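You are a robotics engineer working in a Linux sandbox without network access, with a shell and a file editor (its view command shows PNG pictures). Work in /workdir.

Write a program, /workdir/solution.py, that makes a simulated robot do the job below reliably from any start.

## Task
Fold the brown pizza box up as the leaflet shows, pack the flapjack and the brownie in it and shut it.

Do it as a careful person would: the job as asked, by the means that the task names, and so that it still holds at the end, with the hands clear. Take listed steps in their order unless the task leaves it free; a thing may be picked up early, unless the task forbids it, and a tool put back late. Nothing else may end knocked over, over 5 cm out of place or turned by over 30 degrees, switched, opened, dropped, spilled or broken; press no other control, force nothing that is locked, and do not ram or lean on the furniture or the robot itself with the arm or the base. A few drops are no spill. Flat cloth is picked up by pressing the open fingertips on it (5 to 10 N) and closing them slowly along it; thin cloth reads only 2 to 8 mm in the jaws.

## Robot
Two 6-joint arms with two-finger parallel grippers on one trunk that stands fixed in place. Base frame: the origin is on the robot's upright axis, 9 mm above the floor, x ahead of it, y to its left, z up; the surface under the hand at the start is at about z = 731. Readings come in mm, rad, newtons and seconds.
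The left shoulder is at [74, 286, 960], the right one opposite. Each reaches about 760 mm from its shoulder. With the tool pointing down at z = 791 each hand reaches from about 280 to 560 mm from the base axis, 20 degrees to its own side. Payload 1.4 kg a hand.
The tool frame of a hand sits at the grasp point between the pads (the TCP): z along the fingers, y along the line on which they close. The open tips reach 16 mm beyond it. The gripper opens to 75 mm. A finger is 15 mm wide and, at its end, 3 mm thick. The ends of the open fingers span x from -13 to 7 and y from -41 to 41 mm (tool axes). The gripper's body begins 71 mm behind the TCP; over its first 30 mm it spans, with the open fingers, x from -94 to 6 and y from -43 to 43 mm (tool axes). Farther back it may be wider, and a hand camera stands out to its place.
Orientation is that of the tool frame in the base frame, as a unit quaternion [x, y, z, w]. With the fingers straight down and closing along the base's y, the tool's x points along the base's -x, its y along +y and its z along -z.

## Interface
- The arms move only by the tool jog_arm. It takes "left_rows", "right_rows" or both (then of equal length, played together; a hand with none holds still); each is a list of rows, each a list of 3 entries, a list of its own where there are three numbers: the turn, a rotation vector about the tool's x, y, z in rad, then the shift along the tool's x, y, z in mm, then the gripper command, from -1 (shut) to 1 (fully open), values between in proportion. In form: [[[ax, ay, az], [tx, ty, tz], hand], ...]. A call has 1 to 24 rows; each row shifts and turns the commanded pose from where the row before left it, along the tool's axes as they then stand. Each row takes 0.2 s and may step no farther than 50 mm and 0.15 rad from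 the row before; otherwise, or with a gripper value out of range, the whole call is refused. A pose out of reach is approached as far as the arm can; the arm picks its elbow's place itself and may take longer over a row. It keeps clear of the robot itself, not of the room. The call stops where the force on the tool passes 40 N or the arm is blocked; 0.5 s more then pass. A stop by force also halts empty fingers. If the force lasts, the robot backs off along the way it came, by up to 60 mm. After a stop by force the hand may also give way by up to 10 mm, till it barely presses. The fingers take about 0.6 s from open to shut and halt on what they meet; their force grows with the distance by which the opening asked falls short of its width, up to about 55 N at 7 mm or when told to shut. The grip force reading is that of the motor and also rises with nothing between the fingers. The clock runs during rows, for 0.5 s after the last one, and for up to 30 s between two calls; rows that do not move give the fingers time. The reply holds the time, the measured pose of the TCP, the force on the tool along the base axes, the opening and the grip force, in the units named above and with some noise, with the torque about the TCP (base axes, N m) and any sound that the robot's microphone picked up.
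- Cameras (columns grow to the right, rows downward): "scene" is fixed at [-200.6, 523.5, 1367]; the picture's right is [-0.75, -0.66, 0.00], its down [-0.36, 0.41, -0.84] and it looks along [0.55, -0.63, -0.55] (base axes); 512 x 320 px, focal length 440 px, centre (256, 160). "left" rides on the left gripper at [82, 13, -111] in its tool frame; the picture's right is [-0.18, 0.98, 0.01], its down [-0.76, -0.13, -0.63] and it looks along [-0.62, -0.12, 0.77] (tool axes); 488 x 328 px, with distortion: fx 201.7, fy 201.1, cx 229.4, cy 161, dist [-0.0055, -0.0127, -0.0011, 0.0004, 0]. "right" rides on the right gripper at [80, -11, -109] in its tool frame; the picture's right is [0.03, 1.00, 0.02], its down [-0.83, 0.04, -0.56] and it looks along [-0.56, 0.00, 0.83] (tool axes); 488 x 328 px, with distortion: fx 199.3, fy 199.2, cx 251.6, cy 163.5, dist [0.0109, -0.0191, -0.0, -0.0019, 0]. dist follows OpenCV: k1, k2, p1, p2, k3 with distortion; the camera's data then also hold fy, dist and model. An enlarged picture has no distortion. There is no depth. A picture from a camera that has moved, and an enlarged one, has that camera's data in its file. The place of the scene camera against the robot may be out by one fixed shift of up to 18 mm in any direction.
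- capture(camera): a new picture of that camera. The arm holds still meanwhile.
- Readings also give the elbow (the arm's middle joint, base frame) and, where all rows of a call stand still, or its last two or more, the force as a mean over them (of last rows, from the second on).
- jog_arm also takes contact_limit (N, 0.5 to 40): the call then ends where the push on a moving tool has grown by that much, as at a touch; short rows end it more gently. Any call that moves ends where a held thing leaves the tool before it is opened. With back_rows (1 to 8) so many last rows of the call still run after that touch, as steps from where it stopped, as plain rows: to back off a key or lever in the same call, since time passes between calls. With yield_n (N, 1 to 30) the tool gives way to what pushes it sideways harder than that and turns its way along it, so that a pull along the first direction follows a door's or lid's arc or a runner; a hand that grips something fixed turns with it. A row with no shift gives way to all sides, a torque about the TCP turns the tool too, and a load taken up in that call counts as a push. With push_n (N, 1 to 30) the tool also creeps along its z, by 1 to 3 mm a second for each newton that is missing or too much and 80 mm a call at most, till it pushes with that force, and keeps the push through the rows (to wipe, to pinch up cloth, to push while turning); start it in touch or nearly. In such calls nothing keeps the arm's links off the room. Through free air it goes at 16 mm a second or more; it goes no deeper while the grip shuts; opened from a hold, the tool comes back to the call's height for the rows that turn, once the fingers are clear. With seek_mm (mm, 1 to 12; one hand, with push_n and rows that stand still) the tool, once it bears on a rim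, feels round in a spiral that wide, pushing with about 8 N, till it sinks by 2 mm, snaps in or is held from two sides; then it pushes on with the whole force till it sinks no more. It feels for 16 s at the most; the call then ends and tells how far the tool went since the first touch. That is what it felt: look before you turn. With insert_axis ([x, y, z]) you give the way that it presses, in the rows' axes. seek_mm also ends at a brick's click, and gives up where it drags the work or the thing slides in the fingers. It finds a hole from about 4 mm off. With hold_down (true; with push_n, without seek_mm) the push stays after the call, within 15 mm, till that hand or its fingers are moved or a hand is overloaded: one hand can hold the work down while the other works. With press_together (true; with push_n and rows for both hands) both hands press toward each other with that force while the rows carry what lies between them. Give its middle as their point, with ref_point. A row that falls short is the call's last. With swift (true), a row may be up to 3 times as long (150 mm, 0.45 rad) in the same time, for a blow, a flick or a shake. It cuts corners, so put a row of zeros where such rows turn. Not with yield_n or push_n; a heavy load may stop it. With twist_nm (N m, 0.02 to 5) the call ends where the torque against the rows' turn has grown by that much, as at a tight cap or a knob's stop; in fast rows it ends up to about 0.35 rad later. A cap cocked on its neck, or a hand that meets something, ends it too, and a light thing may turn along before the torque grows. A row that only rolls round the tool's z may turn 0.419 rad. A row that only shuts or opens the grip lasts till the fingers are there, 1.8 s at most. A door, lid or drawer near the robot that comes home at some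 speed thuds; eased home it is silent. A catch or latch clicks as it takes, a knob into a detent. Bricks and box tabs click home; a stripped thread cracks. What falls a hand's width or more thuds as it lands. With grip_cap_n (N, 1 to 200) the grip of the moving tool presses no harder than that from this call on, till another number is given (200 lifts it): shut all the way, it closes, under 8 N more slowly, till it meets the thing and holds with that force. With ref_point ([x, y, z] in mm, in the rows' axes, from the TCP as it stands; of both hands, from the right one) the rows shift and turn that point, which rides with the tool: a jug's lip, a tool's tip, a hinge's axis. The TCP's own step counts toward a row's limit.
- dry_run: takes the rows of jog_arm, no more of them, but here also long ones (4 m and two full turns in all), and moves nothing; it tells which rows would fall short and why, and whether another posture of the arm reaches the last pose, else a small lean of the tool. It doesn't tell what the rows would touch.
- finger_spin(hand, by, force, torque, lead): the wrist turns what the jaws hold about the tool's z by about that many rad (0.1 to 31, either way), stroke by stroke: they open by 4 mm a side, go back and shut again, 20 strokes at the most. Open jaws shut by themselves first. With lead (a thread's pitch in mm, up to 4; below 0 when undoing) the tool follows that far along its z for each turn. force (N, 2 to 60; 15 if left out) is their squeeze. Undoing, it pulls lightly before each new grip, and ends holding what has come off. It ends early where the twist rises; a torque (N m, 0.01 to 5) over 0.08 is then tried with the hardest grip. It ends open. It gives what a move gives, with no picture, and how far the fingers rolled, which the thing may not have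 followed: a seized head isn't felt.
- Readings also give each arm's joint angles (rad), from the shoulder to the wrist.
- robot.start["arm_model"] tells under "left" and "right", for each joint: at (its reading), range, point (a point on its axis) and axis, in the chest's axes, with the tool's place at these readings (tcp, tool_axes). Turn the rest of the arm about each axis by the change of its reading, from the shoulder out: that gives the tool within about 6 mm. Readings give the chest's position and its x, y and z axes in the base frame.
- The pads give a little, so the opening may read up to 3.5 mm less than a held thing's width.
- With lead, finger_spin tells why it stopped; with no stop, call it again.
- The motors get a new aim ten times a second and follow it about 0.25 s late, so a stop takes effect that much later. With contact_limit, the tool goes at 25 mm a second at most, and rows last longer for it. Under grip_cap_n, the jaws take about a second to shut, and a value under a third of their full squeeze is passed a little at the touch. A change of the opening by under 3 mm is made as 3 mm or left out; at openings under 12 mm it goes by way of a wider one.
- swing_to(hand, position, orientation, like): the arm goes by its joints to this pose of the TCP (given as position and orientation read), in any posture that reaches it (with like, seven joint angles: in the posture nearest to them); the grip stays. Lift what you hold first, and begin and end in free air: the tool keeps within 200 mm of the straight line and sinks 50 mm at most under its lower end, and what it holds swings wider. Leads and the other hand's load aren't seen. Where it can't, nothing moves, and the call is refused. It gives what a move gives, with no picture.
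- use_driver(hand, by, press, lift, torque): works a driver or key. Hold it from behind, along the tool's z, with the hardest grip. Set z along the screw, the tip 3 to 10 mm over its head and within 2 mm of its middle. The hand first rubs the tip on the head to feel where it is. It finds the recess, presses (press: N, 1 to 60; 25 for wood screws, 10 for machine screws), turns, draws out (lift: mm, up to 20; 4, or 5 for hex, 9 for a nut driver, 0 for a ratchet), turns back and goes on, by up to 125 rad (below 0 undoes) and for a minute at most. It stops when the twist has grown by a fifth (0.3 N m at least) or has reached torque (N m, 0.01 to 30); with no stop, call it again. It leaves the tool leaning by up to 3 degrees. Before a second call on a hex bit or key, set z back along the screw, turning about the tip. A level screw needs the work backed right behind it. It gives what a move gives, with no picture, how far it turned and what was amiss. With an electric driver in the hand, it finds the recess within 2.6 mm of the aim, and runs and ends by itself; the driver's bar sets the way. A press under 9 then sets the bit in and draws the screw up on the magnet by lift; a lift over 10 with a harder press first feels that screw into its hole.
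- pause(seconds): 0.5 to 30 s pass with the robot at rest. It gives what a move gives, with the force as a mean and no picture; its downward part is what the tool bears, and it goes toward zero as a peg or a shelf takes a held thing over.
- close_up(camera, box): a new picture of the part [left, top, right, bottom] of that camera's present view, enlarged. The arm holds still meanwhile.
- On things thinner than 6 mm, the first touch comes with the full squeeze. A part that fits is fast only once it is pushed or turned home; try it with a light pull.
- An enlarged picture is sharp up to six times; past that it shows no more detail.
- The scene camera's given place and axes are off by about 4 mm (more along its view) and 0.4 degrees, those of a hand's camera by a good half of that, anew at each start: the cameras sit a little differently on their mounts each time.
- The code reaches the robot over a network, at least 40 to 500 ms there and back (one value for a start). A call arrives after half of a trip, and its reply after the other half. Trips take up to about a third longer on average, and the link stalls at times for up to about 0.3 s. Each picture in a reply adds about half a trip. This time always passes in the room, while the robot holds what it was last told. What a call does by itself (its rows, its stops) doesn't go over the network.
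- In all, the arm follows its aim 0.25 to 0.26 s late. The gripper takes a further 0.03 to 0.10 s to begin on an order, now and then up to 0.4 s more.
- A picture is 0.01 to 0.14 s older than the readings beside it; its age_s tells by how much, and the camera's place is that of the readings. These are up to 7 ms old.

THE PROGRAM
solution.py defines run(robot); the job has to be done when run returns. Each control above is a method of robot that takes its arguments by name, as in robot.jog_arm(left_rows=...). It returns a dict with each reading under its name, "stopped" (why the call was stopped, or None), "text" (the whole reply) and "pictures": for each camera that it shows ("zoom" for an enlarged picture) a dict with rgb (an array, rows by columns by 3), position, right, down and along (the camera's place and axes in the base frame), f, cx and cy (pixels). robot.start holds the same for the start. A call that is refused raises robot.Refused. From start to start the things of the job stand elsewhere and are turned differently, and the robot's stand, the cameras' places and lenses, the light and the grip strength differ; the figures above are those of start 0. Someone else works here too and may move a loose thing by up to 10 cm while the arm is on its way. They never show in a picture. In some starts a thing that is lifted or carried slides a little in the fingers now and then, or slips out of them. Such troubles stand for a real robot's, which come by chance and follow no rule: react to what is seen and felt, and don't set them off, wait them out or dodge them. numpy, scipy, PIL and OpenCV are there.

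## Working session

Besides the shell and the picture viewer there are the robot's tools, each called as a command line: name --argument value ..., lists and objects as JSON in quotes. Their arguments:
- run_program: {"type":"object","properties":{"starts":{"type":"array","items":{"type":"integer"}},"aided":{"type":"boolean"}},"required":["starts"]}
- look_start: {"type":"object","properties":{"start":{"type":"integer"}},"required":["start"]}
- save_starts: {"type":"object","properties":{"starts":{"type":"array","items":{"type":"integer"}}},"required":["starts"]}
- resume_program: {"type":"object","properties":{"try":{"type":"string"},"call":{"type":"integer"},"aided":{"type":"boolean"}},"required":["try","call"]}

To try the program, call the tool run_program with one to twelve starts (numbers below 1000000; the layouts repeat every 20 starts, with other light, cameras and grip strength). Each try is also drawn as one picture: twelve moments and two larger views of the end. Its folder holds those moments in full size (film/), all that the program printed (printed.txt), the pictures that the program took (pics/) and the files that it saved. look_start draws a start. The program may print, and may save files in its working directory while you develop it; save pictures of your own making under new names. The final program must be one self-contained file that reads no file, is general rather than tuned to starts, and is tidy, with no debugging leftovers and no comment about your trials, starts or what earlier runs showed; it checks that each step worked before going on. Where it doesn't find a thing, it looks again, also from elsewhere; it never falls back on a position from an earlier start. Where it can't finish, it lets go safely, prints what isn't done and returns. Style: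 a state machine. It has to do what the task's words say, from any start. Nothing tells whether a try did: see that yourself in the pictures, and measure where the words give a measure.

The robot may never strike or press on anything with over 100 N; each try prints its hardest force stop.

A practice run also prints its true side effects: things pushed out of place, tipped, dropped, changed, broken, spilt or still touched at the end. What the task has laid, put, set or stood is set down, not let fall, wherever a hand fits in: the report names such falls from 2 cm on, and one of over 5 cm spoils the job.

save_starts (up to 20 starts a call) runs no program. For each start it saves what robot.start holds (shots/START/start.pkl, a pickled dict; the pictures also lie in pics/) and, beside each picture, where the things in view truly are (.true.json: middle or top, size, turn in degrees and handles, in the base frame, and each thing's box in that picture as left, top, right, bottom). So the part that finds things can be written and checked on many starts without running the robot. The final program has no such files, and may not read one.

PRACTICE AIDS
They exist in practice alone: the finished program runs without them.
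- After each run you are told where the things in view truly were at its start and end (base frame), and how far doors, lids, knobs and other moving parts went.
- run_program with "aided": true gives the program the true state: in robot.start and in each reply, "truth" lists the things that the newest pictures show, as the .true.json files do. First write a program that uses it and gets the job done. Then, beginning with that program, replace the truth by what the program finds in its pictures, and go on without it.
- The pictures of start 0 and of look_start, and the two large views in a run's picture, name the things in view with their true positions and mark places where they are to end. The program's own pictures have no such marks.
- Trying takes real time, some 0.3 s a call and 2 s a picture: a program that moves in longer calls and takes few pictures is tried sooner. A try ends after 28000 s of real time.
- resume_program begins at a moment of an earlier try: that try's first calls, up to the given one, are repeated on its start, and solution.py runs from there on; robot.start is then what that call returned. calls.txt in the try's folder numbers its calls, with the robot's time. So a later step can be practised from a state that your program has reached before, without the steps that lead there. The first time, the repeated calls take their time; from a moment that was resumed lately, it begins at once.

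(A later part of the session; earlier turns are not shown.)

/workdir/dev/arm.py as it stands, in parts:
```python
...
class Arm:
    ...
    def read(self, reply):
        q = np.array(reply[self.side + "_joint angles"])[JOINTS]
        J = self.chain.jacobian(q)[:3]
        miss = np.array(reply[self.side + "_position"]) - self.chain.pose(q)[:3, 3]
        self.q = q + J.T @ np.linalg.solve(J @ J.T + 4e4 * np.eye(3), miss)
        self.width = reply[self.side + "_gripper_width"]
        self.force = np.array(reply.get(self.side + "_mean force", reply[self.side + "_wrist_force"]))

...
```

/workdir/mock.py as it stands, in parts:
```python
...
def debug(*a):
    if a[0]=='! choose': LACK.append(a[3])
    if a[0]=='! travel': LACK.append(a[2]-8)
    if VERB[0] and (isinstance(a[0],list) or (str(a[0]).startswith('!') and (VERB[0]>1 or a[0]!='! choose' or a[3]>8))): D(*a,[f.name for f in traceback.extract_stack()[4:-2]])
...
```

run_program --starts '[0,3,7,9,12,13]' --aided true

```text
start 0: the program ran to its end; ended at 571 s after 199 calls; force stops 3, the hardest at 49 N; side effects: bake box back is still touched; picture: runs/057_start0/film.png
truly, at the start (base frame, mm): brown pizza box middle [324.0, -229.0, 733.0], turned 166.0 degrees; flapjack middle [310.0, 154.0, 752.0], turned 110.0 degrees; brown pizza box inside top [324.0, -231.0, 734.0], turned 166.0 degrees; brownie middle [377.0, 212.0, 752.0], turned -80.0 degrees; tray bake board middle [329.0, 182.0, 737.0], turned -68.0 degrees; brown pizza box right front ear middle [245.0, -89.0, 733.0], turned to -0.0 degrees (shut 90.0, open 0.0); brown pizza box inner wall middle [365.0, -64.0, 733.0], turned to 0.0 degrees (shut 90.0, open 0.0); brown pizza box wall top middle [359.0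, -90.0, 733.0], turned to -0.0 degrees (shut 90.0, open 0.0); brown pizza box front wall middle [352.0, -117.0, 733.0], turned to -0.0 degrees (shut 90.0, open 0.0); brown pizza box right side middle [217.0, -203.0, 733.0], turned to 0.0 degrees (shut 90.0, open 0.0); brown pizza box back wall middle [297.0, -342.0, 733.0], turned to -0.0 degrees (shut 90.0, open 0.0); brown pizza box right back ear middle [190.0, -315.0, 733.0], turned to 0.0 degrees (shut 90.0, open 0.0); brown pizza box left side middle [432.0, -256.0, 733.0], turned to 0.0 degrees (shut 90.0, open 0.0); brown pizza box left front ear middle [460.0, -142.0, 733.0], turned to -0.0 degrees (shut 90.0, open 0.0); brown pizza box left back ear middle [404.0, -368.0, 733.0], turned to 0.0 degrees (shut 90.0, open 0.0); brown pizza box lid middle [270.0, -449.0, 733.0], turned to 0.0 degrees (shut 90.0, open 0.0)
truly, at the end (base frame, mm): brown pizza box middle [359.0, -157.0, 733.0], turned -180.0 degrees; flapjack middle [310.0, 154.0, 752.0], turned 110.0 degrees; brown pizza box inside top [359.0, -159.0, 734.0], turned -180.0 degrees; brownie middle [377.0, 212.0, 752.0], turned -80.0 degrees; brown pizza box right side middle [248.0, -158.0, 735.0], turned to 4.9 degrees (shut 90.0, open 0.0); brown pizza box right back ear middle [249.0, -273.0, 735.0], turned to 0.3 degrees (shut 90.0, open 0.0); brown pizza box back wall middle [359.0, -273.0, 733.0], turned to -0.0 degrees (shut 90.0, open 0.0); brown pizza box right front ear middle [248.0, -40.0, 735.0], turned to 0.3 degrees (shut 90.0, open 0.0); brown pizza box front wall middle [358.0, -41.0, 733.0], turned to -0.0 degrees (shut 90.0, open 0.0); brown pizza box right lid wing middle [259.0, -387.0, 733.0], turned to 0.2 degrees (shut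 90.0, open 0.0); brown pizza box left side middle [448.0, -157.0, 757.0], turned to 82.4 degrees (shut 90.0, open 0.0); brown pizza box wall top middle [358.0, -14.0, 733.0], turned to 0.2 degrees (shut 90.0, open 0.0); brown pizza box left back ear middle [449.0, -272.0, 756.0], turned to -0.5 degrees (shut 90.0, open 0.0); brown pizza box lid middle [359.0, -383.0, 733.0], turned to 0.2 degrees (shut 90.0, open 0.0); brown pizza box inner wall middle [358.0, 13.0, 733.0], turned to 0.0 degrees (shut 90.0, open 0.0); brown pizza box left front ear middle [448.0, -39.0, 756.0], turned to -0.5 degrees (shut 90.0, open 0.0)
truly, parts that move: brown pizza box right front ear turns from 90 (shut) to 0 (open) degrees: -0 at the start, -0 to 0.3 on the way, 0.3 at the end; brown pizza box inner wall turns from 90 (shut) to 0 (open) degrees: 0 at the start, 0 to 0 on the way, 0 at the end; brown pizza box wall top turns from 90 (shut) to 0 (open) degrees: -0 at the start, -0 to 0.2 on the way, 0.2 at the end; brown pizza box front wall turns from 90 (shut) to 0 (open) degrees: -0 at the start, -0 to 0.2 on the way, -0 at the end; brown pizza box right side turns from 90 (shut) to 0 (open) degrees: 0 at the start, 0 to 7.7 on the way, 4.9 at the end; brown pizza box back wall turns from 90 (shut) to 0 (open) degrees: -0 at the start, -0.1 to -0 on the way, -0 at the end; brown pizza box right back ear turns from 90 (shut) to 0 (open) degrees: 0 at the start, 0 to 0.3 on the way, 0.3 at the end; brown pizza box left side turns from 90 (shut) to 0 (open) degrees: 0 at the start, 0 to 138.4 on the way, 82.4 at the end
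While trying to fold up the sides: the hands have no room to work
While trying to fold up the sides: a move was cut short: stopped in row 4 (right hand): the force on the tool passed its limit at 44 N (the readings are from after the stop); the commanded pose is now the measured one
While trying to fold up the sides: a move was cut short: stopped in row 11 (right hand): the force on the tool passed its limit at 47 N (the readings are from after the stop); the commanded pose is now the measured one

start 3: the program ran to its end; ended at 571 s after 241 calls; force stops 0; side effects: none; picture: runs/057_start3/film.png
truly, at the start (base frame, mm): brown pizza box middle [306.0, -192.0, 751.0], turned 169.0 degrees; flapjack middle [302.0, 97.0, 769.0], turned 99.0 degrees; brown pizza box inside top [305.0, -193.0, 752.0], turned 169.0 degrees; brownie middle [388.0, 106.0, 769.0], turned -59.0 degrees; tray bake board middle [341.0, 110.0, 754.0], turned -95.0 degrees; brown pizza box left side middle [414.0, -213.0, 751.0], turned to 0.0 degrees (shut 90.0, open 0.0); brown pizza box inner wall middle [339.0, -25.0, 751.0], turned to 0.0 degrees (shut 90.0, open 0.0); brown pizza box back wall middle [283.0, -305.0, 751.0], turned to -0.0 degrees (shut 90.0, open 0.0); brown pizza box front wall middle [328.0, -78.0, 751.0], turned to -0.0 degrees (shut 90.0, open 0.0); brown pizza box left back ear middle [391.0, -326.0, 751.0], turned to 0.0 degrees (shut 90.0, open 0.0); brown pizza box wall top middle [334.0, -51.0, 751.0], turned to -0.0 degrees (shut 90.0, open 0.0); brown pizza box left front ear middle [437.0, -98.0, 751.0], turned to -0.0 degrees (shut 90.0, open 0.0); brown pizza box right side middle [197.0, -170.0, 751.0], turned to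 0.0 degrees (shut 90.0, open 0.0); brown pizza box right front ear middle [220.0, -55.0, 751.0], turned to -0.0 degrees (shut 90.0, open 0.0); brown pizza box right back ear middle [175.0, -283.0, 751.0], turned to 0.0 degrees (shut 90.0, open 0.0); brown pizza box lid middle [261.0, -413.0, 751.0], turned to 0.0 degrees (shut 90.0, open 0.0)
truly, at the end (base frame, mm): brown pizza box middle [376.0, -202.0, 751.0], turned -175.0 degrees; flapjack middle [302.0, 97.0, 769.0], turned 99.0 degrees; brown pizza box inside top [376.0, -203.0, 752.0], turned -175.0 degrees; brownie middle [388.0, 106.0, 769.0], turned -59.0 degrees; brown pizza box right side middle [266.0, -212.0, 757.0], turned to 16.2 degrees (shut 90.0, open 0.0); brown pizza box right front ear middle [256.0, -95.0, 757.0], turned to 0.1 degrees (shut 90.0, open 0.0); brown pizza box right back ear middle [277.0, -327.0, 758.0], turned to 0.3 degrees (shut 90.0, open 0.0); brown pizza box front wall middle [365.0, -86.0, 751.0], turned to 0.1 degrees (shut 90.0, open 0.0); brown pizza box back wall middle [386.0, -317.0, 751.0], turned to -0.0 degrees (shut 90.0, open 0.0); brown pizza box wall top middle [362.0, -59.0, 751.0], turned to -0.0 degrees (shut 90.0, open 0.0); brown pizza box inner wall middle [360.0, -32.0, 751.0], turned to 0.0 degrees (shut 90.0, open 0.0); brown pizza box left side middle [467.0, -193.0, 774.0], turned to 78.2 degrees (shut 90.0, open 0.0); brown pizza box left front ear middle [456.0, -76.0, 774.0], turned to -0.8 degrees (shut 90.0, open 0.0); brown pizza box left back ear middle [478.0, -308.0, 774.0], turned to -0.8 degrees (shut 90.0, open 0.0); brown pizza box right lid wing middle [296.0, -440.0, 751.0], turned to 0.0 degrees (shut 90.0, open 0.0); brown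 pizza box lid middle [396.0, -427.0, 751.0], turned to -0.0 degrees (shut 90.0, open 0.0)
truly, parts that move: brown pizza box left side turns from 90 (shut) to 0 (open) degrees: 0 at the start, 0 to 134.3 on the way, 78.2 at the end; brown pizza box inner wall turns from 90 (shut) to 0 (open) degrees: 0 at the start, 0 to 0 on the way, 0 at the end; brown pizza box back wall turns from 90 (shut) to 0 (open) degrees: -0 at the start, -0.1 to -0 on the way, -0 at the end; brown pizza box front wall turns from 90 (shut) to 0 (open) degrees: -0 at the start, -0 to 0.2 on the way, 0.1 at the end; brown pizza box left back ear turns from 90 (shut) to 0 (open) degrees: 0 at the start, -0.8 to 0 on the way, -0.8 at the end; brown pizza box wall top turns from 90 (shut) to 0 (open) degrees: -0 at the start, -0 to -0 on the way, -0 at the end; brown pizza box left front ear turns from 90 (shut) to 0 (open) degrees: -0 at the start, -0.8 to -0 on the way, -0.8 at the end; brown pizza box right side turns from 90 (shut) to 0 (open) degrees: 0 at the start, 0 to 16.2 on the way, 16.2 at the end
While trying to fold up the sides: a move was cut short: out of reach
While trying to fold up the sides: the left hand has no free way

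start 7: the program ran to its end; ended at 1214 s after 295 calls; force stops 0; side effects: none; picture: runs/057_start7/film.png
truly, at the start (base frame, mm): brown pizza box middle [353.0, -199.0, 741.0], turned 154.0 degrees; flapjack middle [320.0, 155.0, 759.0], turned 88.0 degrees; brown pizza box inside top [352.0, -200.0, 743.0], turned 154.0 degrees; brownie middle [398.0, 92.0, 759.0], turned -120.0 degrees; brown pizza box back wall middle [302.0, -303.0, 741.0], turned to 0.1 degrees (shut 90.0, open 0.0); brown pizza box right side middle [253.0, -151.0, 741.0], turned to -0.0 degrees (shut 90.0, open 0.0); brown pizza box left side middle [452.0, -247.0, 741.0], turned to 0.0 degrees (shut 90.0, open 0.0); brown pizza box right back ear middle [203.0, -254.0, 741.0], turned to 0.1 degrees (shut 90.0, open 0.0); brown pizza box front wall middle [403.0, -94.0, 742.0], turned to -0.1 degrees (shut 90.0, open 0.0); brown pizza box left back ear middle [402.0, -350.0, 741.0], turned to -0.0 degrees (shut 90.0, open 0.0); brown pizza box wall top middle [415.0, -70.0, 742.0], turned to -0.0 degrees (shut 90.0, open 0.0); brown pizza box right front ear middle [304.0, -45.0, 742.0], turned to -0.0 degrees (shut 90.0, open 0.0); brown pizza box left front ear middle [503.0, -141.0, 742.0], turned to 1.4 degrees (shut 90.0, open 0.0); brown pizza box inner wall middle [427.0, -46.0, 742.0], turned to -0.0 degrees (shut 90.0, open 0.0); brown pizza box lid middle [254.0, -402.0, 741.0], turned to 0.2 degrees (shut 90.0, open 0.0); brown pizza box right lid wing middle [162.0, -361.0, 741.0], turned to 0.0 degrees (shut 90.0, open 0.0)
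truly, at the end (base frame, mm): brown pizza box middle [365.0, -199.0, 741.0], turned 177.0 degrees; flapjack middle [320.0, 156.0, 759.0], turned 88.0 degrees; brown pizza box inside top [365.0, -201.0, 742.0], turned 177.0 degrees; brownie middle [398.0, 93.0, 759.0], turned -120.0 degrees; brown pizza box right side middle [276.0, -195.0, 765.0], turned to 83.7 degrees (shut 90.0, open 0.0); brown pizza box right back ear middle [270.0, -310.0, 764.0], turned to -0.9 degrees (shut 90.0, open 0.0); brown pizza box right front ear middle [281.0, -77.0, 764.0], turned to -0.9 degrees (shut 90.0, open 0.0); brown pizza box back wall middle [360.0, -315.0, 741.0], turned to -0.0 degrees (shut 90.0, open 0.0); brown pizza box front wall middle [371.0, -83.0, 741.0], turned to 0.0 degrees (shut 90.0, open 0.0); brown pizza box left side middle [454.0, -203.0, 765.0], turned to 83.4 degrees (shut 90.0, open 0.0); brown pizza box wall top middle [372.0, -56.0, 741.0], turned to -0.0 degrees (shut 90.0, open 0.0); brown pizza box left back ear middle [449.0, -318.0, 764.0], turned to -0.7 degrees (shut 90.0, open 0.0); brown pizza box right lid wing middle [253.0, -423.0, 741.0], turned to 0.0 degrees (shut 90.0, open 0.0); brown pizza box inner wall middle [373.0, -29.0, 741.0], turned to -0.0 degrees (shut 90.0, open 0.0); brown pizza box lid middle [354.0, -425.0, 741.0], turned to 0.0 degrees (shut 90.0, open 0.0); brown pizza box left front ear middle [462.0, -86.0, 764.0], turned to -3.2 degrees (shut 90.0, open 0.0)
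truly, parts that move: brown pizza box back wall turns from 90 (shut) to 0 (open) degrees: 0.1 at the start, -0.1 to 0.1 on the way, -0 at the end; brown pizza box right side turns from 90 (shut) to 0 (open) degrees: -0 at the start, -0 to 140.3 on the way, 83.7 at the end; brown pizza box left side turns from 90 (shut) to 0 (open) degrees: 0 at the start, 0 to 138.6 on the way, 83.4 at the end; brown pizza box right back ear turns from 90 (shut) to 0 (open) degrees: 0.1 at the start, -12.2 to 0.1 on the way, -0.9 at the end; brown pizza box front wall turns from 90 (shut) to 0 (open) degrees: -0.1 at the start, -0.1 to 0.1 on the way, 0 at the end; brown pizza box left back ear turns from 90 (shut) to 0 (open) degrees: -0 at the start, -8.5 to 0.2 on the way, -0.7 at the end; brown pizza box wall top turns from 90 (shut) to 0 (open) degrees: -0 at the start, -0 to -0 on the way, -0 at the end; brown pizza box right front ear turns from 90 (shut) to 0 (open) degrees: -0 at the start, -12.2 to -0 on the way, -0.9 at the end
While trying to fold up the sides: a move was cut short: out of reach

start 9: the program ran to its end; ended at 2000 s after 849 calls; force stops 0; side effects: none; picture: runs/057_start9/film.png
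truly, at the start (base frame, mm): brown pizza box middle [367.0, -165.0, 742.0], turned 173.0 degrees; flapjack middle [423.0, 169.0, 761.0], turned 75.0 degrees; brown pizza box inside top [367.0, -167.0, 744.0], turned 173.0 degrees; brownie middle [338.0, 215.0, 761.0], turned -106.0 degrees; brown pizza box right side middle [257.0, -151.0, 742.0], turned to 0.0 degrees (shut 90.0, open 0.0); brown pizza box right front ear middle [272.0, -35.0, 742.0], turned to -0.0 degrees (shut 90.0, open 0.0); brown pizza box front wall middle [382.0, -50.0, 742.0], turned to -0.0 degrees (shut 90.0, open 0.0); brown pizza box right back ear middle [243.0, -265.0, 742.0], turned to 0.0 degrees (shut 90.0, open 0.0); brown pizza box back wall middle [353.0, -280.0, 742.0], turned to -0.0 degrees (shut 90.0, open 0.0); brown pizza box wall top middle [385.0, -23.0, 742.0], turned to -0.0 degrees (shut 90.0, open 0.0); brown pizza box inner wall middle [388.0, 4.0, 742.0], turned to 0.0 degrees (shut 90.0, open 0.0); brown pizza box left side middle [477.0, -179.0, 742.0], turned to 0.0 degrees (shut 90.0, open 0.0); brown pizza box left front ear middle [492.0, -62.0, 742.0], turned to -0.0 degrees (shut 90.0, open 0.0); brown pizza box left back ear middle [462.0, -293.0, 742.0], turned to 0.0 degrees (shut 90.0, open 0.0); brown pizza box right lid wing middle [239.0, -380.0, 742.0], turned to 0.0 degrees (shut 90.0, open 0.0); brown pizza box lid middle [339.0, -389.0, 742.0], turned to 0.0 degrees (shut 90.0, open 0.0)
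truly, at the end (base frame, mm): brown pizza box middle [366.0, -99.0, 743.0], turned -175.0 degrees; flapjack middle [423.0, 169.0, 761.0], turned 75.0 degrees; brown pizza box inside top [366.0, -101.0, 744.0], turned -175.0 degrees; brownie middle [338.0, 215.0, 761.0], turned -106.0 degrees; brown pizza box inner wall middle [358.0, 5.0, 810.0], turned to 8.5 degrees (shut 90.0, open 0.0); brown pizza box wall top middle [357.0, 18.0, 786.0], turned to 53.2 degrees (shut 90.0, open 0.0); brown pizza box front wall middle [357.0, 6.0, 763.0], turned to 56.5 degrees (shut 90.0, open 0.0); brown pizza box right front ear middle [290.0, -12.0, 775.0], turned to 80.8 degrees (shut 90.0, open 0.0); brown pizza box left front ear middle [420.0, -2.0, 770.0], turned to 82.3 degrees (shut 90.0, open 0.0); brown pizza box right side middle [271.0, -107.0, 765.0], turned to 68.5 degrees (shut 90.0, open 0.0); brown pizza box left side middle [456.0, -92.0, 766.0], turned to 81.7 degrees (shut 90.0, open 0.0); tray bake board middle [384.0, 174.0, 746.0], turned -115.0 degrees; brown pizza box left back ear middle [436.0, -179.0, 770.0], turned to 95.7 degrees (shut 90.0, open 0.0); brown pizza box right back ear middle [303.0, -201.0, 774.0], turned to 72.4 degrees (shut 90.0, open 0.0); brown pizza box lid middle [385.0, -324.0, 742.0], turned to 0.0 degrees (shut 90.0, open 0.0); brown pizza box right lid wing middle [284.0, -336.0, 743.0], turned to 0.1 degrees (shut 90.0, open 0.0)
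truly, parts that move: brown pizza box right side turns from 90 (shut) to 0 (open) degrees: 0 at the start, 0 to 124.6 on the way, 68.5 at the end; brown pizza box right front ear turns from 90 (shut) to 0 (open) degrees: -0 at the start, -0 to 136.1 on the way, 80.8 at the end; brown pizza box front wall turns from 90 (shut) to 0 (open) degrees: -0 at the start, -0.1 to 102.1 on the way, 56.5 at the end; brown pizza box right back ear turns from 90 (shut) to 0 (open) degrees: 0 at the start, 0 to 135.6 on the way, 72.4 at the end; brown pizza box back wall turns from 90 (shut) to 0 (open) degrees: -0 at the start, -2.7 to 0.2 on the way, -0 at the end; brown pizza box wall top turns from 90 (shut) to 0 (open) degrees: -0 at the start, -0 to 92 on the way, 53.2 at the end; brown pizza box inner wall turns from 90 (shut) to 0 (open) degrees: 0 at the start, 0 to 19.2 on the way, 8.5 at the end; brown pizza box left side turns from 90 (shut) to 0 (open) degrees: 0 at the start, 0 to 136.7 on the way, 81.7 at the end

start 12: the program ran to its end; ended at 1371 s after 513 calls; force stops 0; side effects: none; picture: runs/057_start12/film.png
truly, at the start (base frame, mm): brown pizza box middle [305.0, -173.0, 737.0], turned -164.0 degrees; flapjack middle [314.0, 243.0, 756.0], turned 129.0 degrees; brown pizza box inside top [305.0, -174.0, 738.0], turned -164.0 degrees; brownie middle [237.0, 198.0, 756.0], turned 112.0 degrees; brown pizza box front wall middle [272.0, -62.0, 737.0], turned to -0.0 degrees (shut 90.0, open 0.0); brown pizza box wall top middle [265.0, -35.0, 737.0], turned to -0.0 degrees (shut 90.0, open 0.0); brown pizza box left side middle [411.0, -142.0, 737.0], turned to 0.0 degrees (shut 90.0, open 0.0); brown pizza box left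 front ear middle [378.0, -29.0, 737.0], turned to -0.0 degrees (shut 90.0, open 0.0); brown pizza box inner wall middle [257.0, -9.0, 737.0], turned to 0.0 degrees (shut 90.0, open 0.0); tray bake board middle [274.0, 238.0, 741.0], turned -54.0 degrees; brown pizza box right side middle [199.0, -204.0, 737.0], turned to 0.0 degrees (shut 90.0, open 0.0); brown pizza box right front ear middle [166.0, -91.0, 737.0], turned to -0.0 degrees (shut 90.0, open 0.0); brown pizza box back wall middle [337.0, -284.0, 737.0], turned to -0.0 degrees (shut 90.0, open 0.0); brown pizza box left back ear middle [443.0, -253.0, 737.0], turned to 0.0 degrees (shut 90.0, open 0.0); brown pizza box right back ear middle [231.0, -314.0, 737.0], turned to 0.0 degrees (shut 90.0, open 0.0); yellow t-shirt middle [599.0, -9.0, 767.0], its own corners (two of the hem, then the upper outer ends) [[521.0, -20.0, 737.0], [592.0, -6.0, 737.0], [656.0, -103.0, 737.0], [538.0, 63.0, 737.0]], the middle of its top edge [684.0, -25.0, 740.0], 21% lying open
truly, at the end (base frame, mm): brown pizza box middle [380.0, -201.0, 737.0], turned -174.0 degrees; flapjack middle [314.0, 243.0, 756.0], turned 129.0 degrees; brown pizza box inside top [380.0, -203.0, 739.0], turned -174.0 degrees; brownie middle [237.0, 198.0, 756.0], turned 112.0 degrees; brown pizza box right front ear middle [307.0, -117.0, 767.0], turned to 82.6 degrees (shut 90.0, open 0.0); brown pizza box inner wall middle [362.0, -33.0, 744.0], turned to 8.3 degrees (shut 90.0, open 0.0); brown pizza box wall top middle [364.0, -59.0, 737.0], turned to 5.8 degrees (shut 90.0, open 0.0); brown pizza box front wall middle [367.0, -86.0, 737.0], turned to 0.1 degrees (shut 90.0, open 0.0); brown pizza box left front ear middle [432.0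, -106.0, 766.0], turned to 88.4 degrees (shut 90.0, open 0.0); brown pizza box right side middle [289.0, -212.0, 761.0], turned to 77.2 degrees (shut 90.0, open 0.0); brown pizza box left side middle [471.0, -191.0, 761.0], turned to 78.9 degrees (shut 90.0, open 0.0); brown pizza box right back ear middle [325.0, -303.0, 766.0], turned to 74.6 degrees (shut 90.0, open 0.0); brown pizza box left back ear middle [454.0, -281.0, 766.0], turned to 92.6 degrees (shut 90.0, open 0.0); brown pizza box right lid wing middle [305.0, -441.0, 737.0], turned to 0.0 degrees (shut 90.0, open 0.0); brown pizza box back wall middle [393.0, -316.0, 737.0], turned to -0.0 degrees (shut 90.0, open 0.0); brown pizza box lid middle [405.0, -426.0, 737.0], turned to -0.0 degrees (shut 90.0, open 0.0)
truly, parts that move: brown pizza box front wall turns from 90 (shut) to 0 (open) degrees: -0 at the start, -0.1 to 13.6 on the way, 0.1 at the end; brown pizza box wall top turns from 90 (shut) to 0 (open) degrees: -0 at the start, -0 to 13.6 on the way, 5.8 at the end; brown pizza box left side turns from 90 (shut) to 0 (open) degrees: 0 at the start, 0 to 138 on the way, 78.9 at the end; brown pizza box left front ear turns from 90 (shut) to 0 (open) degrees: -0 at the start, -34.5 to 158.4 on the way, 88.4 at the end; brown pizza box inner wall turns from 90 (shut) to 0 (open) degrees: 0 at the start, -0.1 to 15.7 on the way, 8.3 at the end; brown pizza box right side turns from 90 (shut) to 0 (open) degrees: 0 at the start, 0 to 140.8 on the way, 77.2 at the end; brown pizza box right front ear turns from 90 (shut) to 0 (open) degrees: -0 at the start, -0.8 to 148.9 on the way, 82.6 at the end; brown pizza box back wall turns from 90 (shut) to 0 (open) degrees: -0 at the start, -0.3 to 0.1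 on the way, -0 at the end

start 13: the program ran to its end; ended at 1770 s after 666 calls; force stops 1, the hardest at 43 N; side effects: bake box is still touched; bake box front is still touched; bake box right front ear is still touched; bake box left front ear is still touched; picture: runs/057_start13/film.png
truly, at the start (base frame, mm): brown pizza box middle [447.0, -147.0, 751.0], turned 178.0 degrees; flapjack middle [472.0, 216.0, 770.0], turned -104.0 degrees; brown pizza box inside top [447.0, -149.0, 753.0], turned 178.0 degrees; brownie middle [554.0, 197.0, 770.0], turned 69.0 degrees; brown pizza box right side middle [336.0, -144.0, 751.0], turned to 0.0 degrees (shut 90.0, open 0.0); brown pizza box right front ear middle [339.0, -26.0, 751.0], turned to -0.0 degrees (shut 90.0, open 0.0); brown pizza box front wall middle [450.0, -31.0, 751.0], turned to -0.0 degrees (shut 90.0, open 0.0); brown pizza box wall top middle [451.0, -4.0, 751.0], turned to -0.0 degrees (shut 90.0, open 0.0); brown pizza box inner wall middle [451.0, 23.0, 751.0], turned to 0.0 degrees (shut 90.0, open 0.0); brown pizza box right back ear middle [333.0, -259.0, 751.0], turned to 0.0 degrees (shut 90.0, open 0.0); brown pizza box back wall middle [443.0, -263.0, 751.0], turned to -0.0 degrees (shut 90.0, open 0.0); brown pizza box left side middle [557.0, -150.0, 751.0], turned to 0.0 degrees (shut 90.0, open 0.0); brown pizza box left front ear middle [560.0, -33.0, 751.0], turned to -0.0 degrees (shut 90.0, open 0.0); brown pizza box right lid wing middle [340.0, -374.0, 751.0], turned to 0.0 degrees (shut 90.0, open 0.0); brown pizza box left back ear middle [554.0, -265.0, 751.0], turned to 0.0 degrees (shut 90.0, open 0.0); brown pizza box lid middle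 [440.0, -373.0, 751.0], turned to 0.0 degrees (shut 90.0, open 0.0)
truly, at the end (base frame, mm): brown pizza box middle [364.0, -47.0, 751.0], turned 174.0 degrees; flapjack middle [472.0, 216.0, 770.0], turned -104.0 degrees; brown pizza box inside top [364.0, -48.0, 753.0], turned 174.0 degrees; brownie middle [554.0, 197.0, 770.0], turned 69.0 degrees; brown pizza box right front ear middle [297.0, 73.0, 780.0], turned to 36.5 degrees (shut 90.0, open 0.0); brown pizza box front wall middle [377.0, 68.0, 756.0], turned to 11.2 degrees (shut 90.0, open 0.0); brown pizza box right back ear middle [282.0, -131.0, 784.0], turned to 79.5 degrees (shut 90.0, open 0.0); brown pizza box right side middle [268.0, -36.0, 774.0], turned to 67.1 degrees (shut 90.0, open 0.0); brown pizza box inner wall middle [380.0, 94.0, 788.0], turned to 57.3 degrees (shut 90.0, open 0.0); brown pizza box left back ear middle [417.0, -148.0, 779.0], turned to 76.4 degrees (shut 90.0, open 0.0); brown pizza box back wall middle [351.0, -162.0, 751.0], turned to -0.0 degrees (shut 90.0, open 0.0); brown pizza box left side middle [453.0, -57.0, 775.0], turned to 81.5 degrees (shut 90.0, open 0.0); brown pizza box left front ear middle [444.0, 52.0, 778.0], turned to 48.9 degrees (shut 90.0, open 0.0); brown pizza box lid middle [338.0, -272.0, 751.0], turned to -0.0 degrees (shut 90.0, open 0.0); brown pizza box right lid wing middle [238.0, -264.0, 751.0], turned to 0.0 degrees (shut 90.0, open 0.0); brown pizza box left lid wing middle [438.0, -286.0, 751.0], turned to 0.1 degrees (shut 90.0, open 0.0)
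truly, parts that move: brown pizza box right side turns from 90 (shut) to 0 (open) degrees: 0 at the start, 0 to 138.6 on the way, 67.1 at the end; brown pizza box right front ear turns from 90 (shut) to 0 (open) degrees: -0 at the start, -8.5 to 138.1 on the way, 36.5 at the end; brown pizza box front wall turns from 90 (shut) to 0 (open) degrees: -0 at the start, -0.1 to 94.9 on the way, 11.2 at the end; brown pizza box wall top turns from 90 (shut) to 0 (open) degrees: -0 at the start, -0 to 60.2 on the way, 26.7 at the end; brown pizza box inner wall turns from 90 (shut) to 0 (open) degrees: 0 at the start, 0 to 121.8 on the way, 57.3 at the end; brown pizza box right back ear turns from 90 (shut) to 0 (open) degrees: 0 at the start, -8.5 to 143.4 on the way, 79.5 at the end; brown pizza box back wall turns from 90 (shut) to 0 (open) degrees: -0 at the start, -5.6 to 1.4 on the way, -0 at the end; brown pizza box left side turns from 90 (shut) to 0 (open) degrees: 0 at the start, 0 to 135.6 on the way, 81.5 at the end
While trying to roll in the inner wall and lock its tabs: a move was cut short: stopped in row 4 (left hand): the force on the tool passed its limit at 43 N (the readings are from after the stop); the commanded pose is now the measured one
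```

```bash
cd /workdir; cat d.sh; ./d.sh 057_start0 "follow|look" | cut -c1-210
```

```text
#!/bin/bash
# d.sh run [grep -v pattern] : debug lines
d=$(ls -d runs/*$1|tail -1)
grep -v "${2:-xxxx}" $d/debug.txt | tr -s ' ' | sed "s/'//g; s/front ear/fe/g; s/back ear/be/g; s/\[ /[/g; s/\. / /g; s/\.\]/]/g; s/ \]/]/g" | cut -c1-220
[0] == survey 1 t=0
[3] look r 169/0.55 0.51 d 9.3 57.3 [336 -266 -4] [-12 37 -10] 
[6] look r 89/0.61 0.59 d 0.4 5.7 [317 -231 -13] [8 1 -1] 
[10] look r 108/0.68 0.59 d 0.6 6.6 [316 -230 -13] [9 1 -1] 
[10] lens right [-1.9 0.7 2.3]
[13] look r 149/0.62 0.60 d 0.3 2.4 [317 -229 -14] [7 -0 0] 
[15] look r 94/0.70 0.64 d 0.1 1.5 [317 -229 -14] [7 -0 -0] 
[17] look r 92/0.67 0.65 d 0.2 0.9 [317 -229 -14] [8 -1 -0] 
[19] look r 83/0.68 0.58 d 0.3 0.7 [317 -229 -14] [8 -0 -0] 
[25] look l 132/0.59 0.52 d 3.7 9.2 [317 -229 -14] [7 -0 -0] 
[29] look l 151/0.64 0.59 d 0.5 6.5 [316 -229 -14] [9 -0 -0] 
[29] lens left [-1.2 -2.9 0.2]
[32] look l 58/0.68 0.64 d 0.4 1.5 [315 -229 -14] [9 -0 -0] 
[35] look l 118/0.69 0.67 d 0.3 2.3 [316 -230 -14] [9 0 -0] 
[39] look l 59/0.75 0.69 d 0.1 0.6 [316 -230 -14] [9 1 -0] 
[42] look l 167/0.63 0.62 d 0.3 0.9 [316 -230 -14] [9 1 -0] 
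[45] leaflet 512.0 -264.0 -6 0.25
[49] == sides 1 t=135
[49] ! choose (side+, -25, 0, 1, 0) 0.1
[52] look r 104/0.65 0.62 d 0.2 1.8 [316 -230 -14] [9 1 -0] 
[60] pry side+ 12 2.5 67.0
[64] seen r 65/0.64 0.55 40/0.73 d 0.3 2.2 [316 -230 -14] [6 1 -0] side+ 6(8)
[64] == sides 2 t=170
[64] ! choose (side+, -25, 0, 1, 0) 0.1
[66] look r 109/0.67 0.62 d 0.2 1.2 [314 -230 -14] [8 1 -0] 
[74] pry side+ 10 3.5 61.2
[79] seen r 57/0.73 0.69 40/0.81 d 1.3 18.9 [313 -230 -14] [-10 2 -1] side+ 11(13)
[79] == sides 3 t=200
[79] ! choose (side+, 0, 0, -1, 0) 0.2
[81] look r 95/0.63 0.52 d 0.3 1.5 [294 -230 -15] [9 1 -0] 
[89] pry side+ 14 1.5 68.6
[93] seen r 88/0.58 0.46 33/0.78 d 2.7 16.5 [294 -230 -15] [-10 6 2] side+ 27(25)
[93] == sides 4 t=229
[93] ! choose ((side+, -30, 0, 1, 12), ((-45, 60), 115, 15, -1)) 0.5
[96] look r 123/0.63 0.53 d 0.7 3.5 [276 -227 -12] [8 2 -0] 
[103] follow 0 [4.2 3 0] [-5 -3 0.2] [0 0] 36
[104] follow 1 [3.1 2.7 0] [0.4 -2.3 -0.1] [0 0] 45
[105] follow 2 [3.2 2.4 0] [2 -1.6 -0] [-0.1 -0] 59
[106] follow 3 [3.4 2.1 0] [4.5 -1.4 -0.2] [-0.1 -0] 74
[107] follow 4 [3.7 1.6 -0] [9.1 -2.3 -0.3] [-0.1 -0] 80
[108] follow 4 [4.4 0.5 -0.1] [7.3 -1.6 -0.4] [-0.1 -0] 83
[109] follow 4 [4.9 0 -0.1] [5.4 -1.1 -0.2] [-0.1 -0] 85
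[110] follow 4 [5.3 0 -0.1] [5.2 -1.1 -0.2] [-0.4 -0.1] 86
[111] follow 4 [5.7 0 -0.2] [-0.3 -0 0] [-0.4 -0] 96
[112] follow 5 [5.7 0 -0.2] [-6.9 0.4 0.1] [-0.4 -0] 124
[113] follow 6 [5.1 0.1 -0.2] [-2.9 0.5 -0] [-0.4 -0] 134
[114] follow 7 [4.8 0.2 -0.2] [4.7 -0.5 -0] [-0.5 -0] 138
[114] bent side+ 138
[123] seen r 89/0.67 0.62 32/0.73 d 0.8 1.0 [274 -227 -13] [9 3 -1] side+ 82(82)
[123] == sides 5 t=351
[123] ! place pry_up [275 -226 -14] [350 -160 0] 10.7 31
[123] ! choose (side+, 0, 0, 1, 5) 0.0
[125] look r 118/0.62 0.55 d 0.2 0.9 [275 -226 -14] [8 1 0] 
[133] look r 143/0.65 0.61 d 0.5 1.8 [350 -160 0] [9 3 -0] 
[133] == sides 6 t=380
[133] ! place pry_up [350 -158 -0] None 7.4 31
[133] ! choose (side-, 0, 40, 1, 0) 10.4
[137] look r 119/0.72 0.65 d 0.1 1.1 [350 -158 -0] [8 1 0] 
[142] pry side- 12 2.5 64.6
[147] seen r 138/0.59 0.51 22/0.79 d 0.7 3.2 [349 -158 -0] [7 2 0] side- 4(2)
[147] == sides 7 t=426
[147] ! place pry_up [346 -157 0] None 12.0 31
[147] ! choose None 15.0
[147] ! TROUBLE the hands have no room to work [sides, <genexpr>, stands, pry, work, pry_up, choose, settle]
[147] == sides 8 t=426
[147] ! reset left [-11 -20 19 10 6 11]
[148] ! reset right [-13 -16 16 -10 6 12]
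[152] look r 155/0.63 0.56 d 0.1 0.4 [346 -157 0] [10 1 -0] 
[152] ! place pry_up [347 -157 0] None 11.0 31
[152] ! choose (side-, -25, -40, -1, 0) 14.0
[155] look r 132/0.66 0.50 d 0.4 1.0 [347 -157 0] [9 1 -0] 
[163] pry side- 14 1.5 66.0
[164] ! TROUBLE a move was cut short: stopped in row 4 (right hand): the force on the tool passed its limit at 44 N (the readings are from after the stop); the commanded pose is now the measured one [sides, <ge
[164] == sides 9 t=473
[164] ! reset left [0 0 0 0 0 0]
[166] ! reset right [-3 -14 -37 45 5 -26]
[167] ! reset right [-0 -1 -0 -2 0 -0]
[172] seen r 133/0.58 0.51 22/0.80 d 0.1 2.2 [347 -158 0] [12 1 -0] side- 5(5)
[172] ! place pry_up [349 -158 0] None 9.1 31
[172] ! choose (side-, -25, -40, -1, 0) 12.1
[175] look r 129/0.66 0.49 d 0.1 1.0 [349 -158 0] [9 2 -0] 
[181] ! TROUBLE a move was cut short: stopped in row 11 (right hand): the force on the tool passed its limit at 47 N (the readings are from after the stop); the commanded pose is now the measured one [sides, <g
[181] == sides 10 t=520
[181] ! reset left [0 0 0 0 0 0]
[183] ! reset right [-6 -5 -22 10 -2 -26]
[184] ! reset right [-1 -1 -1 -1 -0 0]
[190] seen r 133/0.59 0.52 22/0.78 d 0.1 0.8 [349 -159 0] [9 2 -0] side- 7(5)
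[190] ! place pry_up [349 -159 0] None 9.7 31
[190] ! choose (side-, -25, -40, -1, 0) 12.7
[193] look r 126/0.67 0.52 d 0.1 0.3 [349 -159 0] [10 1 -0] 
[199] ! TROUBLE a move was cut short: stopped in row 11 (right hand): the force on the tool passed its limit at 49 N (the readings are from after the stop); the commanded pose is now the measured one [sides, <g
[199] end t=571 wall=726 cpu=65 21:28:50
```

```bash
cd /workdir && ./d.sh 057_start3 "follow|look" | cut -c1-210 | tail -22;  ./d.sh 057_start7 "follow|look|choose" | cut -c1-180 | tail -45
```

```text
[177] == sides 9 t=425
[177] ! choose (side-, 0, 20, 1, 0) 0.7
[180] look r 101/0.66 0.54 d 0.3 0.6 [377 -199 4] [-1 4 0] 
[188] pry side- 14 1.5 68.5
[193] seen r 134/0.67 0.59 40/0.82 d 0.5 3.5 [377 -199 4] [-3 2 1] side- -0(0)
[193] == sides 10 t=462
[193] ! choose (side-, 0, 20, 1, 0) 0.7
[195] look r 104/0.67 0.53 d 0.3 0.6 [376 -201 5] [-1 4 0] 
[203] pry side- 12 3 66.9
[208] seen r 134/0.66 0.59 40/0.82 d 0.2 2.3 [376 -201 5] [-2 3 0] side+ 83(78) side- -0(0)
[208] == sides 11 t=498
[208] ! choose (side-, 0, 20, 1, 0) 0.7
[210] look r 104/0.65 0.50 d 0.2 0.7 [375 -203 5] [-1 5 0] 
[218] pry side- 15 2.5 64.6
[223] seen r 134/0.66 0.58 40/0.81 d 0.1 2.3 [375 -203 5] [-2 3 1] side+ 82(78) side- -0(0)
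[223] == sides 12 t=533
[223] ! choose (side-, 0, 20, 1, 0) 0.7
[226] look r 102/0.67 0.55 d 0.2 1.4 [375 -205 5] [-2 5 1] 
[234] pry side- 9 2 68.8
[239] seen r 135/0.66 0.59 28/0.80 d 0.2 3.4 [375 -204 5] [1 2 0] side- 13(16)
[239] == sides 13 t=571
[239] end t=571 wall=685 cpu=22 21:28:50
[191] look r 86/0.67 0.47 d 0.4 1.9 [294 -172 -40] [-10 2 0] 
[199] pry side- 15 2.5 67.3
[203] seen r 86/0.60 0.54 12/0.81 d 1.2 6.2 [294 -172 -40] [-5 -3 -1] side- 20(22)
[203] == sides 9 t=654
[203] ! place bend_over [298 -177 -41] [370 -200 -4] 1.5 2
[203] ! choose (side+, 0, 0, -1, 5) 0.0
[205] look r 89/0.63 0.44 d 0.4 0.7 [298 -177 -41] [-10 2 0] side+ 88(82)
[212] look r 102/0.65 0.44 d 0.3 2.3 [372 -200 -4] [-11 3 0] 
[212] == sides 10 t=681
[212] ! choose ((side-, -55, -10, -1, 5), ((25, 60), 90, 30, -1)) 1.5
[215] look r 107/0.71 0.60 d 0.2 0.6 [370 -200 -4] [-9 3 0] 
[224] follow 0 [4.2 3 0] [-0.5 -1.7 0.1] [0 0] 30
[225] follow 1 [4.1 2.8 0] [0.2 -1.5 0.1] [0.1 0] 45
[226] follow 2 [4.1 2.6 0] [3.8 -2 2] [0.3 0.1] 55
[227] follow 3 [4.4 1.9 0.5] [7.6 -1.9 2.1] [0.5 -0.1] 70
[228] follow 3 [5 0.6 0.9] [3.4 -1.4 2] [0.6 -0.1] 76
[229] follow 4 [5.2 0 1.2] [2.9 -2.3 1.3] [0.6 -0.1] 88
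[230] follow 5 [5.5 0 1.5] [1.9 -1.9 1.1] [0.6 -0.1] 106
[231] follow 6 [5.6 0 1.7] [-1.4 -1.2 1] [0.8 -0.2] 129
[232] follow 7 [5.4 0 1.9] [2.7 -1.4 1.6] [0.9 -0.1] 139
[232] bent side- 139
[241] seen r 107/0.61 0.57 32/0.70 d 1.4 3.0 [369 -200 -4] [-7 2 1] side- 73(84)
[241] == sides 11 t=807
[241] ! choose ((side-, -30, 0, -1, 12), ((25, 60), 90, 30, -1)) 0.8
[243] look r 105/0.65 0.64 d 0.3 2.0 [370 -200 -3] [-7 2 -0] side- 77(84)
[252] follow 0 [4.2 0 0] [-13.4 0.8 -3.6] [0 0] 100
[253] follow 1 [3.2 0.7 -0.6] [-8.6 2.1 -3.2] [0 0] 110
[254] follow 2 [3 1.3 -1.1] [-2.6 -1 -1.9] [0 -0.1] 118
[255] follow 3 [3 1.2 -1.4] [1.4 -5.6 -0.3] [0 -0.1] 127
[256] follow 4 [3.3 0.6 -1.5] [4.6 -5.9 -0] [0.2 -0] 138
[256] bent side- 138
[268] seen r 109/0.63 0.59 32/0.74 d 0.5 0.9 [370 -201 -3] [-6 2 -0] side- 73(84)
[268] == sides 12 t=1010
[268] ! choose ((side-, -30, 0, -1, 12), ((25, 60), 90, 30, -1)) 0.8
[270] look r 104/0.61 0.60 d 0.5 2.4 [370 -201 -2] [-6 2 -1] side- 77(84)
[278] follow 0 [4.2 0 0] [-10.6 1.1 -3.1] [0 0] 96
[279] follow 1 [3.4 0.9 -0.5] [-7.5 2 -2.8] [0 0] 108
[280] follow 2 [3 1.5 -1] [-2.6 -1.1 -0.9] [-0 -0.1] 118
[281] follow 3 [3 1.4 -1.1] [3.5 -9.6 0.7] [0 -0.2] 122
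[282] follow 3 [3.6 0.4 -1] [3.2 -9.3 0.4] [0 -0.2] 122
[283] follow 4 [4.2 0 -1] [4 -9.2 0.7] [0 -0.2] 137
[283] bent side- 137
[295] seen r 110/0.61 0.58 33/0.77 d 0.4 0.5 [371 -201 -3] [-6 2 -0] side+ 79(83) side- 73(84)
[295] == sides 13 t=1214
[295] end t=1214 wall=2374 cpu=43 21:28:00
```

```bash
cd /workdir && cat > /tmp/pries.py <<'E'
import sys,glob,re
for d in sorted(glob.glob('/workdir/runs/'+sys.argv[1])):
    L=open(d+'/debug.txt').read().split('\n'); ch=lk=''
    for i,l in enumerate(L):
        if '! choose' in l: ch=l.split('choose')[1]
        if ' look ' in l: lk=l
        if '] pry ' in l:
            s=next((m for m in L[i:] if ' seen ' in m),'')
            f=lambda m:[sum(map(float,x)) for x in zip(*[b.split() for b in re.findall(r'\[([-\d\. ]+)\]',m)[1:3]])]
            a,b=f(lk),f(s)
            print(d[-3:],l.replace('pry ',''),re.sub(r"\('.*?', ",'(',ch).strip(),'at',[round(x) for x in a],'mv',[round(y-x) for x,y in zip(a,b)],re.findall(re.escape(l.split()[2])+r' (\S+)',s))
E
python3 /tmp/pries.py '057*' | tr -d "',"
```

```text
rt0 [60] side+ 12 2.5 67.0 (-25 0 1 0) 0.1 at [325 -229 -14] mv [-3 0 0] [6(8)]
rt0 [74] side+ 10 3.5 61.2 (-25 0 1 0) 0.1 at [322 -229 -14] mv [-19 1 -1] [11(13)]
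rt0 [89] side+ 14 1.5 68.6 (0 0 -1 0) 0.2 at [303 -229 -15] mv [-19 5 2] [27(25)]
rt0 [142] side- 12 2.5 64.6 (0 40 1 0) 10.4 at [358 -157 0] mv [-2 1 0] [4(2)]
rt0 [163] side- 14 1.5 66.0 (-25 -40 -1 0) 14.0 at [356 -156 0] mv [3 -1 0] [5(5)]
t12 [62] side+ 12 2.5 66.0 (0 0 1 0) 0.0 at [305 -173 16] mv [-2 -1 0] [10(14)]
t12 [72] side+ 10 3.5 60.1 (0 0 1 0) 0.0 at [303 -174 16] mv [-16 -7 0] [17(22)]
t12 [137] side- 12 2.5 67.6 (0 10 1 0) 0.2 at [368 -154 5] mv [4 -1 0] [17(18)]
t12 [286] inner 12 2.5 66.6 (0 0 1 0) 0.0 at [376 -156 7] mv [0 -7 0] [7(3)]
t12 [300] inner 10 3.5 65.5 (0 0 1 0) 0.0 at [376 -163 7] mv [2 -22 0] [7(5)]
t12 [315] inner 14 1.5 65.3 (0 0 1 0) 0.0 at [379 -185 7] mv [1 -18 -2] [12(8)]
t13 [68] side+ 12 2.5 67.9 (0 0 1 0) 0.3 at [447 -147 -2] mv [-2 1 0] [10(12)]
t13 [83] side+ 10 3.5 62.6 (0 0 1 0) 0.6 at [445 -147 -2] mv [-21 -3 -1] [15(16)]
t13 [132] side- 12 2.5 66.7 (0 0 1 0) 0.0 at [422 -151 -4] mv [3 -1 0] [17(18)]
t13 [264] inner 12 2.5 70.1 (0 -10 1 0) 0.4 at [432 -146 -1] mv [3 -6 2] [5(2)]
t13 [278] inner 10 3.5 68.4 (0 -10 1 0) 0.4 at [436 -152 0] mv [0 -5 1] [11(6)]
rt3 [61] side+ 12 2.5 67.5 (0 0 -1 0) 0.0 at [306 -192 -12] mv [0 1 0] [12(5)]
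rt3 [77] side+ 10 3.5 60.2 (-25 0 1 0) 3.4 at [307 -191 -12] mv [-7 -1 0] [4(6)]
rt3 [92] side+ 14 1.5 65.6 (0 0 -1 0) 0.0 at [300 -192 -12] mv [-15 2 2] [22(18)]
rt3 [158] side- 12 2.5 66.9 (0 20 1 0) 0.7 at [378 -191 4] mv [-1 -2 0] [-2(0)]
rt3 [172] side- 10 3.5 71.4 (0 20 1 0) 0.7 at [377 -193 4] mv [-2 -1 1] [-1(0)]
rt3 [188] side- 14 1.5 68.5 (0 20 1 0) 0.7 at [376 -195 4] mv [-2 -2 1] [-0(0)]
rt3 [203] side- 12 3 66.9 (0 20 1 0) 0.7 at [375 -197 5] mv [-1 -1 0] [-0(0)]
rt3 [218] side- 15 2.5 64.6 (0 20 1 0) 0.7 at [374 -198 5] mv [-1 -2 1] [-0(0)]
rt3 [234] side- 9 2 68.8 (0 20 1 0) 0.7 at [373 -200 6] mv [3 -2 -1] [13(16)]
rt7 [60] side+ 12 2.5 66.6 (-25 10 -1 0) 2.0 at [353 -198 -26] mv [-5 2 0] [18(17)]
rt7 [143] side- 12 2.5 67.9 (25 20 1 0) 0.8 at [288 -166 -40] mv [-1 -2 0] [2(0)]
rt7 [157] side- 10 3.5 68.5 (25 20 1 0) 0.8 at [287 -168 -40] mv [-2 -1 0] [8(0)]
rt7 [171] side- 14 1.5 69.6 (25 20 1 0) 0.8 at [285 -169 -40] mv [0 0 0] [6(6)]
rt7 [185] side- 12 3 66.5 (25 20 1 0) 0.8 at [286 -169 -40] mv [-1 0 0] [7(7)]
rt7 [199] side- 15 2.5 67.3 (25 20 1 0) 0.8 at [284 -170 -40] mv [5 -5 -1] [20(22)]
rt9 [59] side+ 12 2.5 67.2 (-25 10 1 0) 0.3 at [367 -165 -7] mv [4 0 0] [0(0)]
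rt9 [71] side+ 10 3.5 61.6 (-25 10 1 0) 0.3 at [372 -165 -7] mv [0 0 0] [-0(0)]
rt9 [85] side+ 14 1.5 65.8 (-25 10 1 0) 0.3 at [372 -165 -7] mv [-3 1 0] [14(17)]
rt9 [134] side- 12 2.5 67.8 (0 10 1 0) 0.2 at [368 -164 -8] mv [1 -1 1] [18(19)]
rt9 [269] inner 12 2.5 67.0 (0 0 1 0) 0.0 at [382 -161 -1] mv [0 -5 -1] [5(1)]
rt9 [283] inner 10 3.5 66.4 (0 0 1 0) 0.0 at [382 -166 -1] mv [0 -9 -1] [8(3)]
rt9 [298] inner 14 1.5 65.0 (0 0 1 0) 0.0 at [383 -174 -2] mv [-1 -15 0] [10(4)]
```

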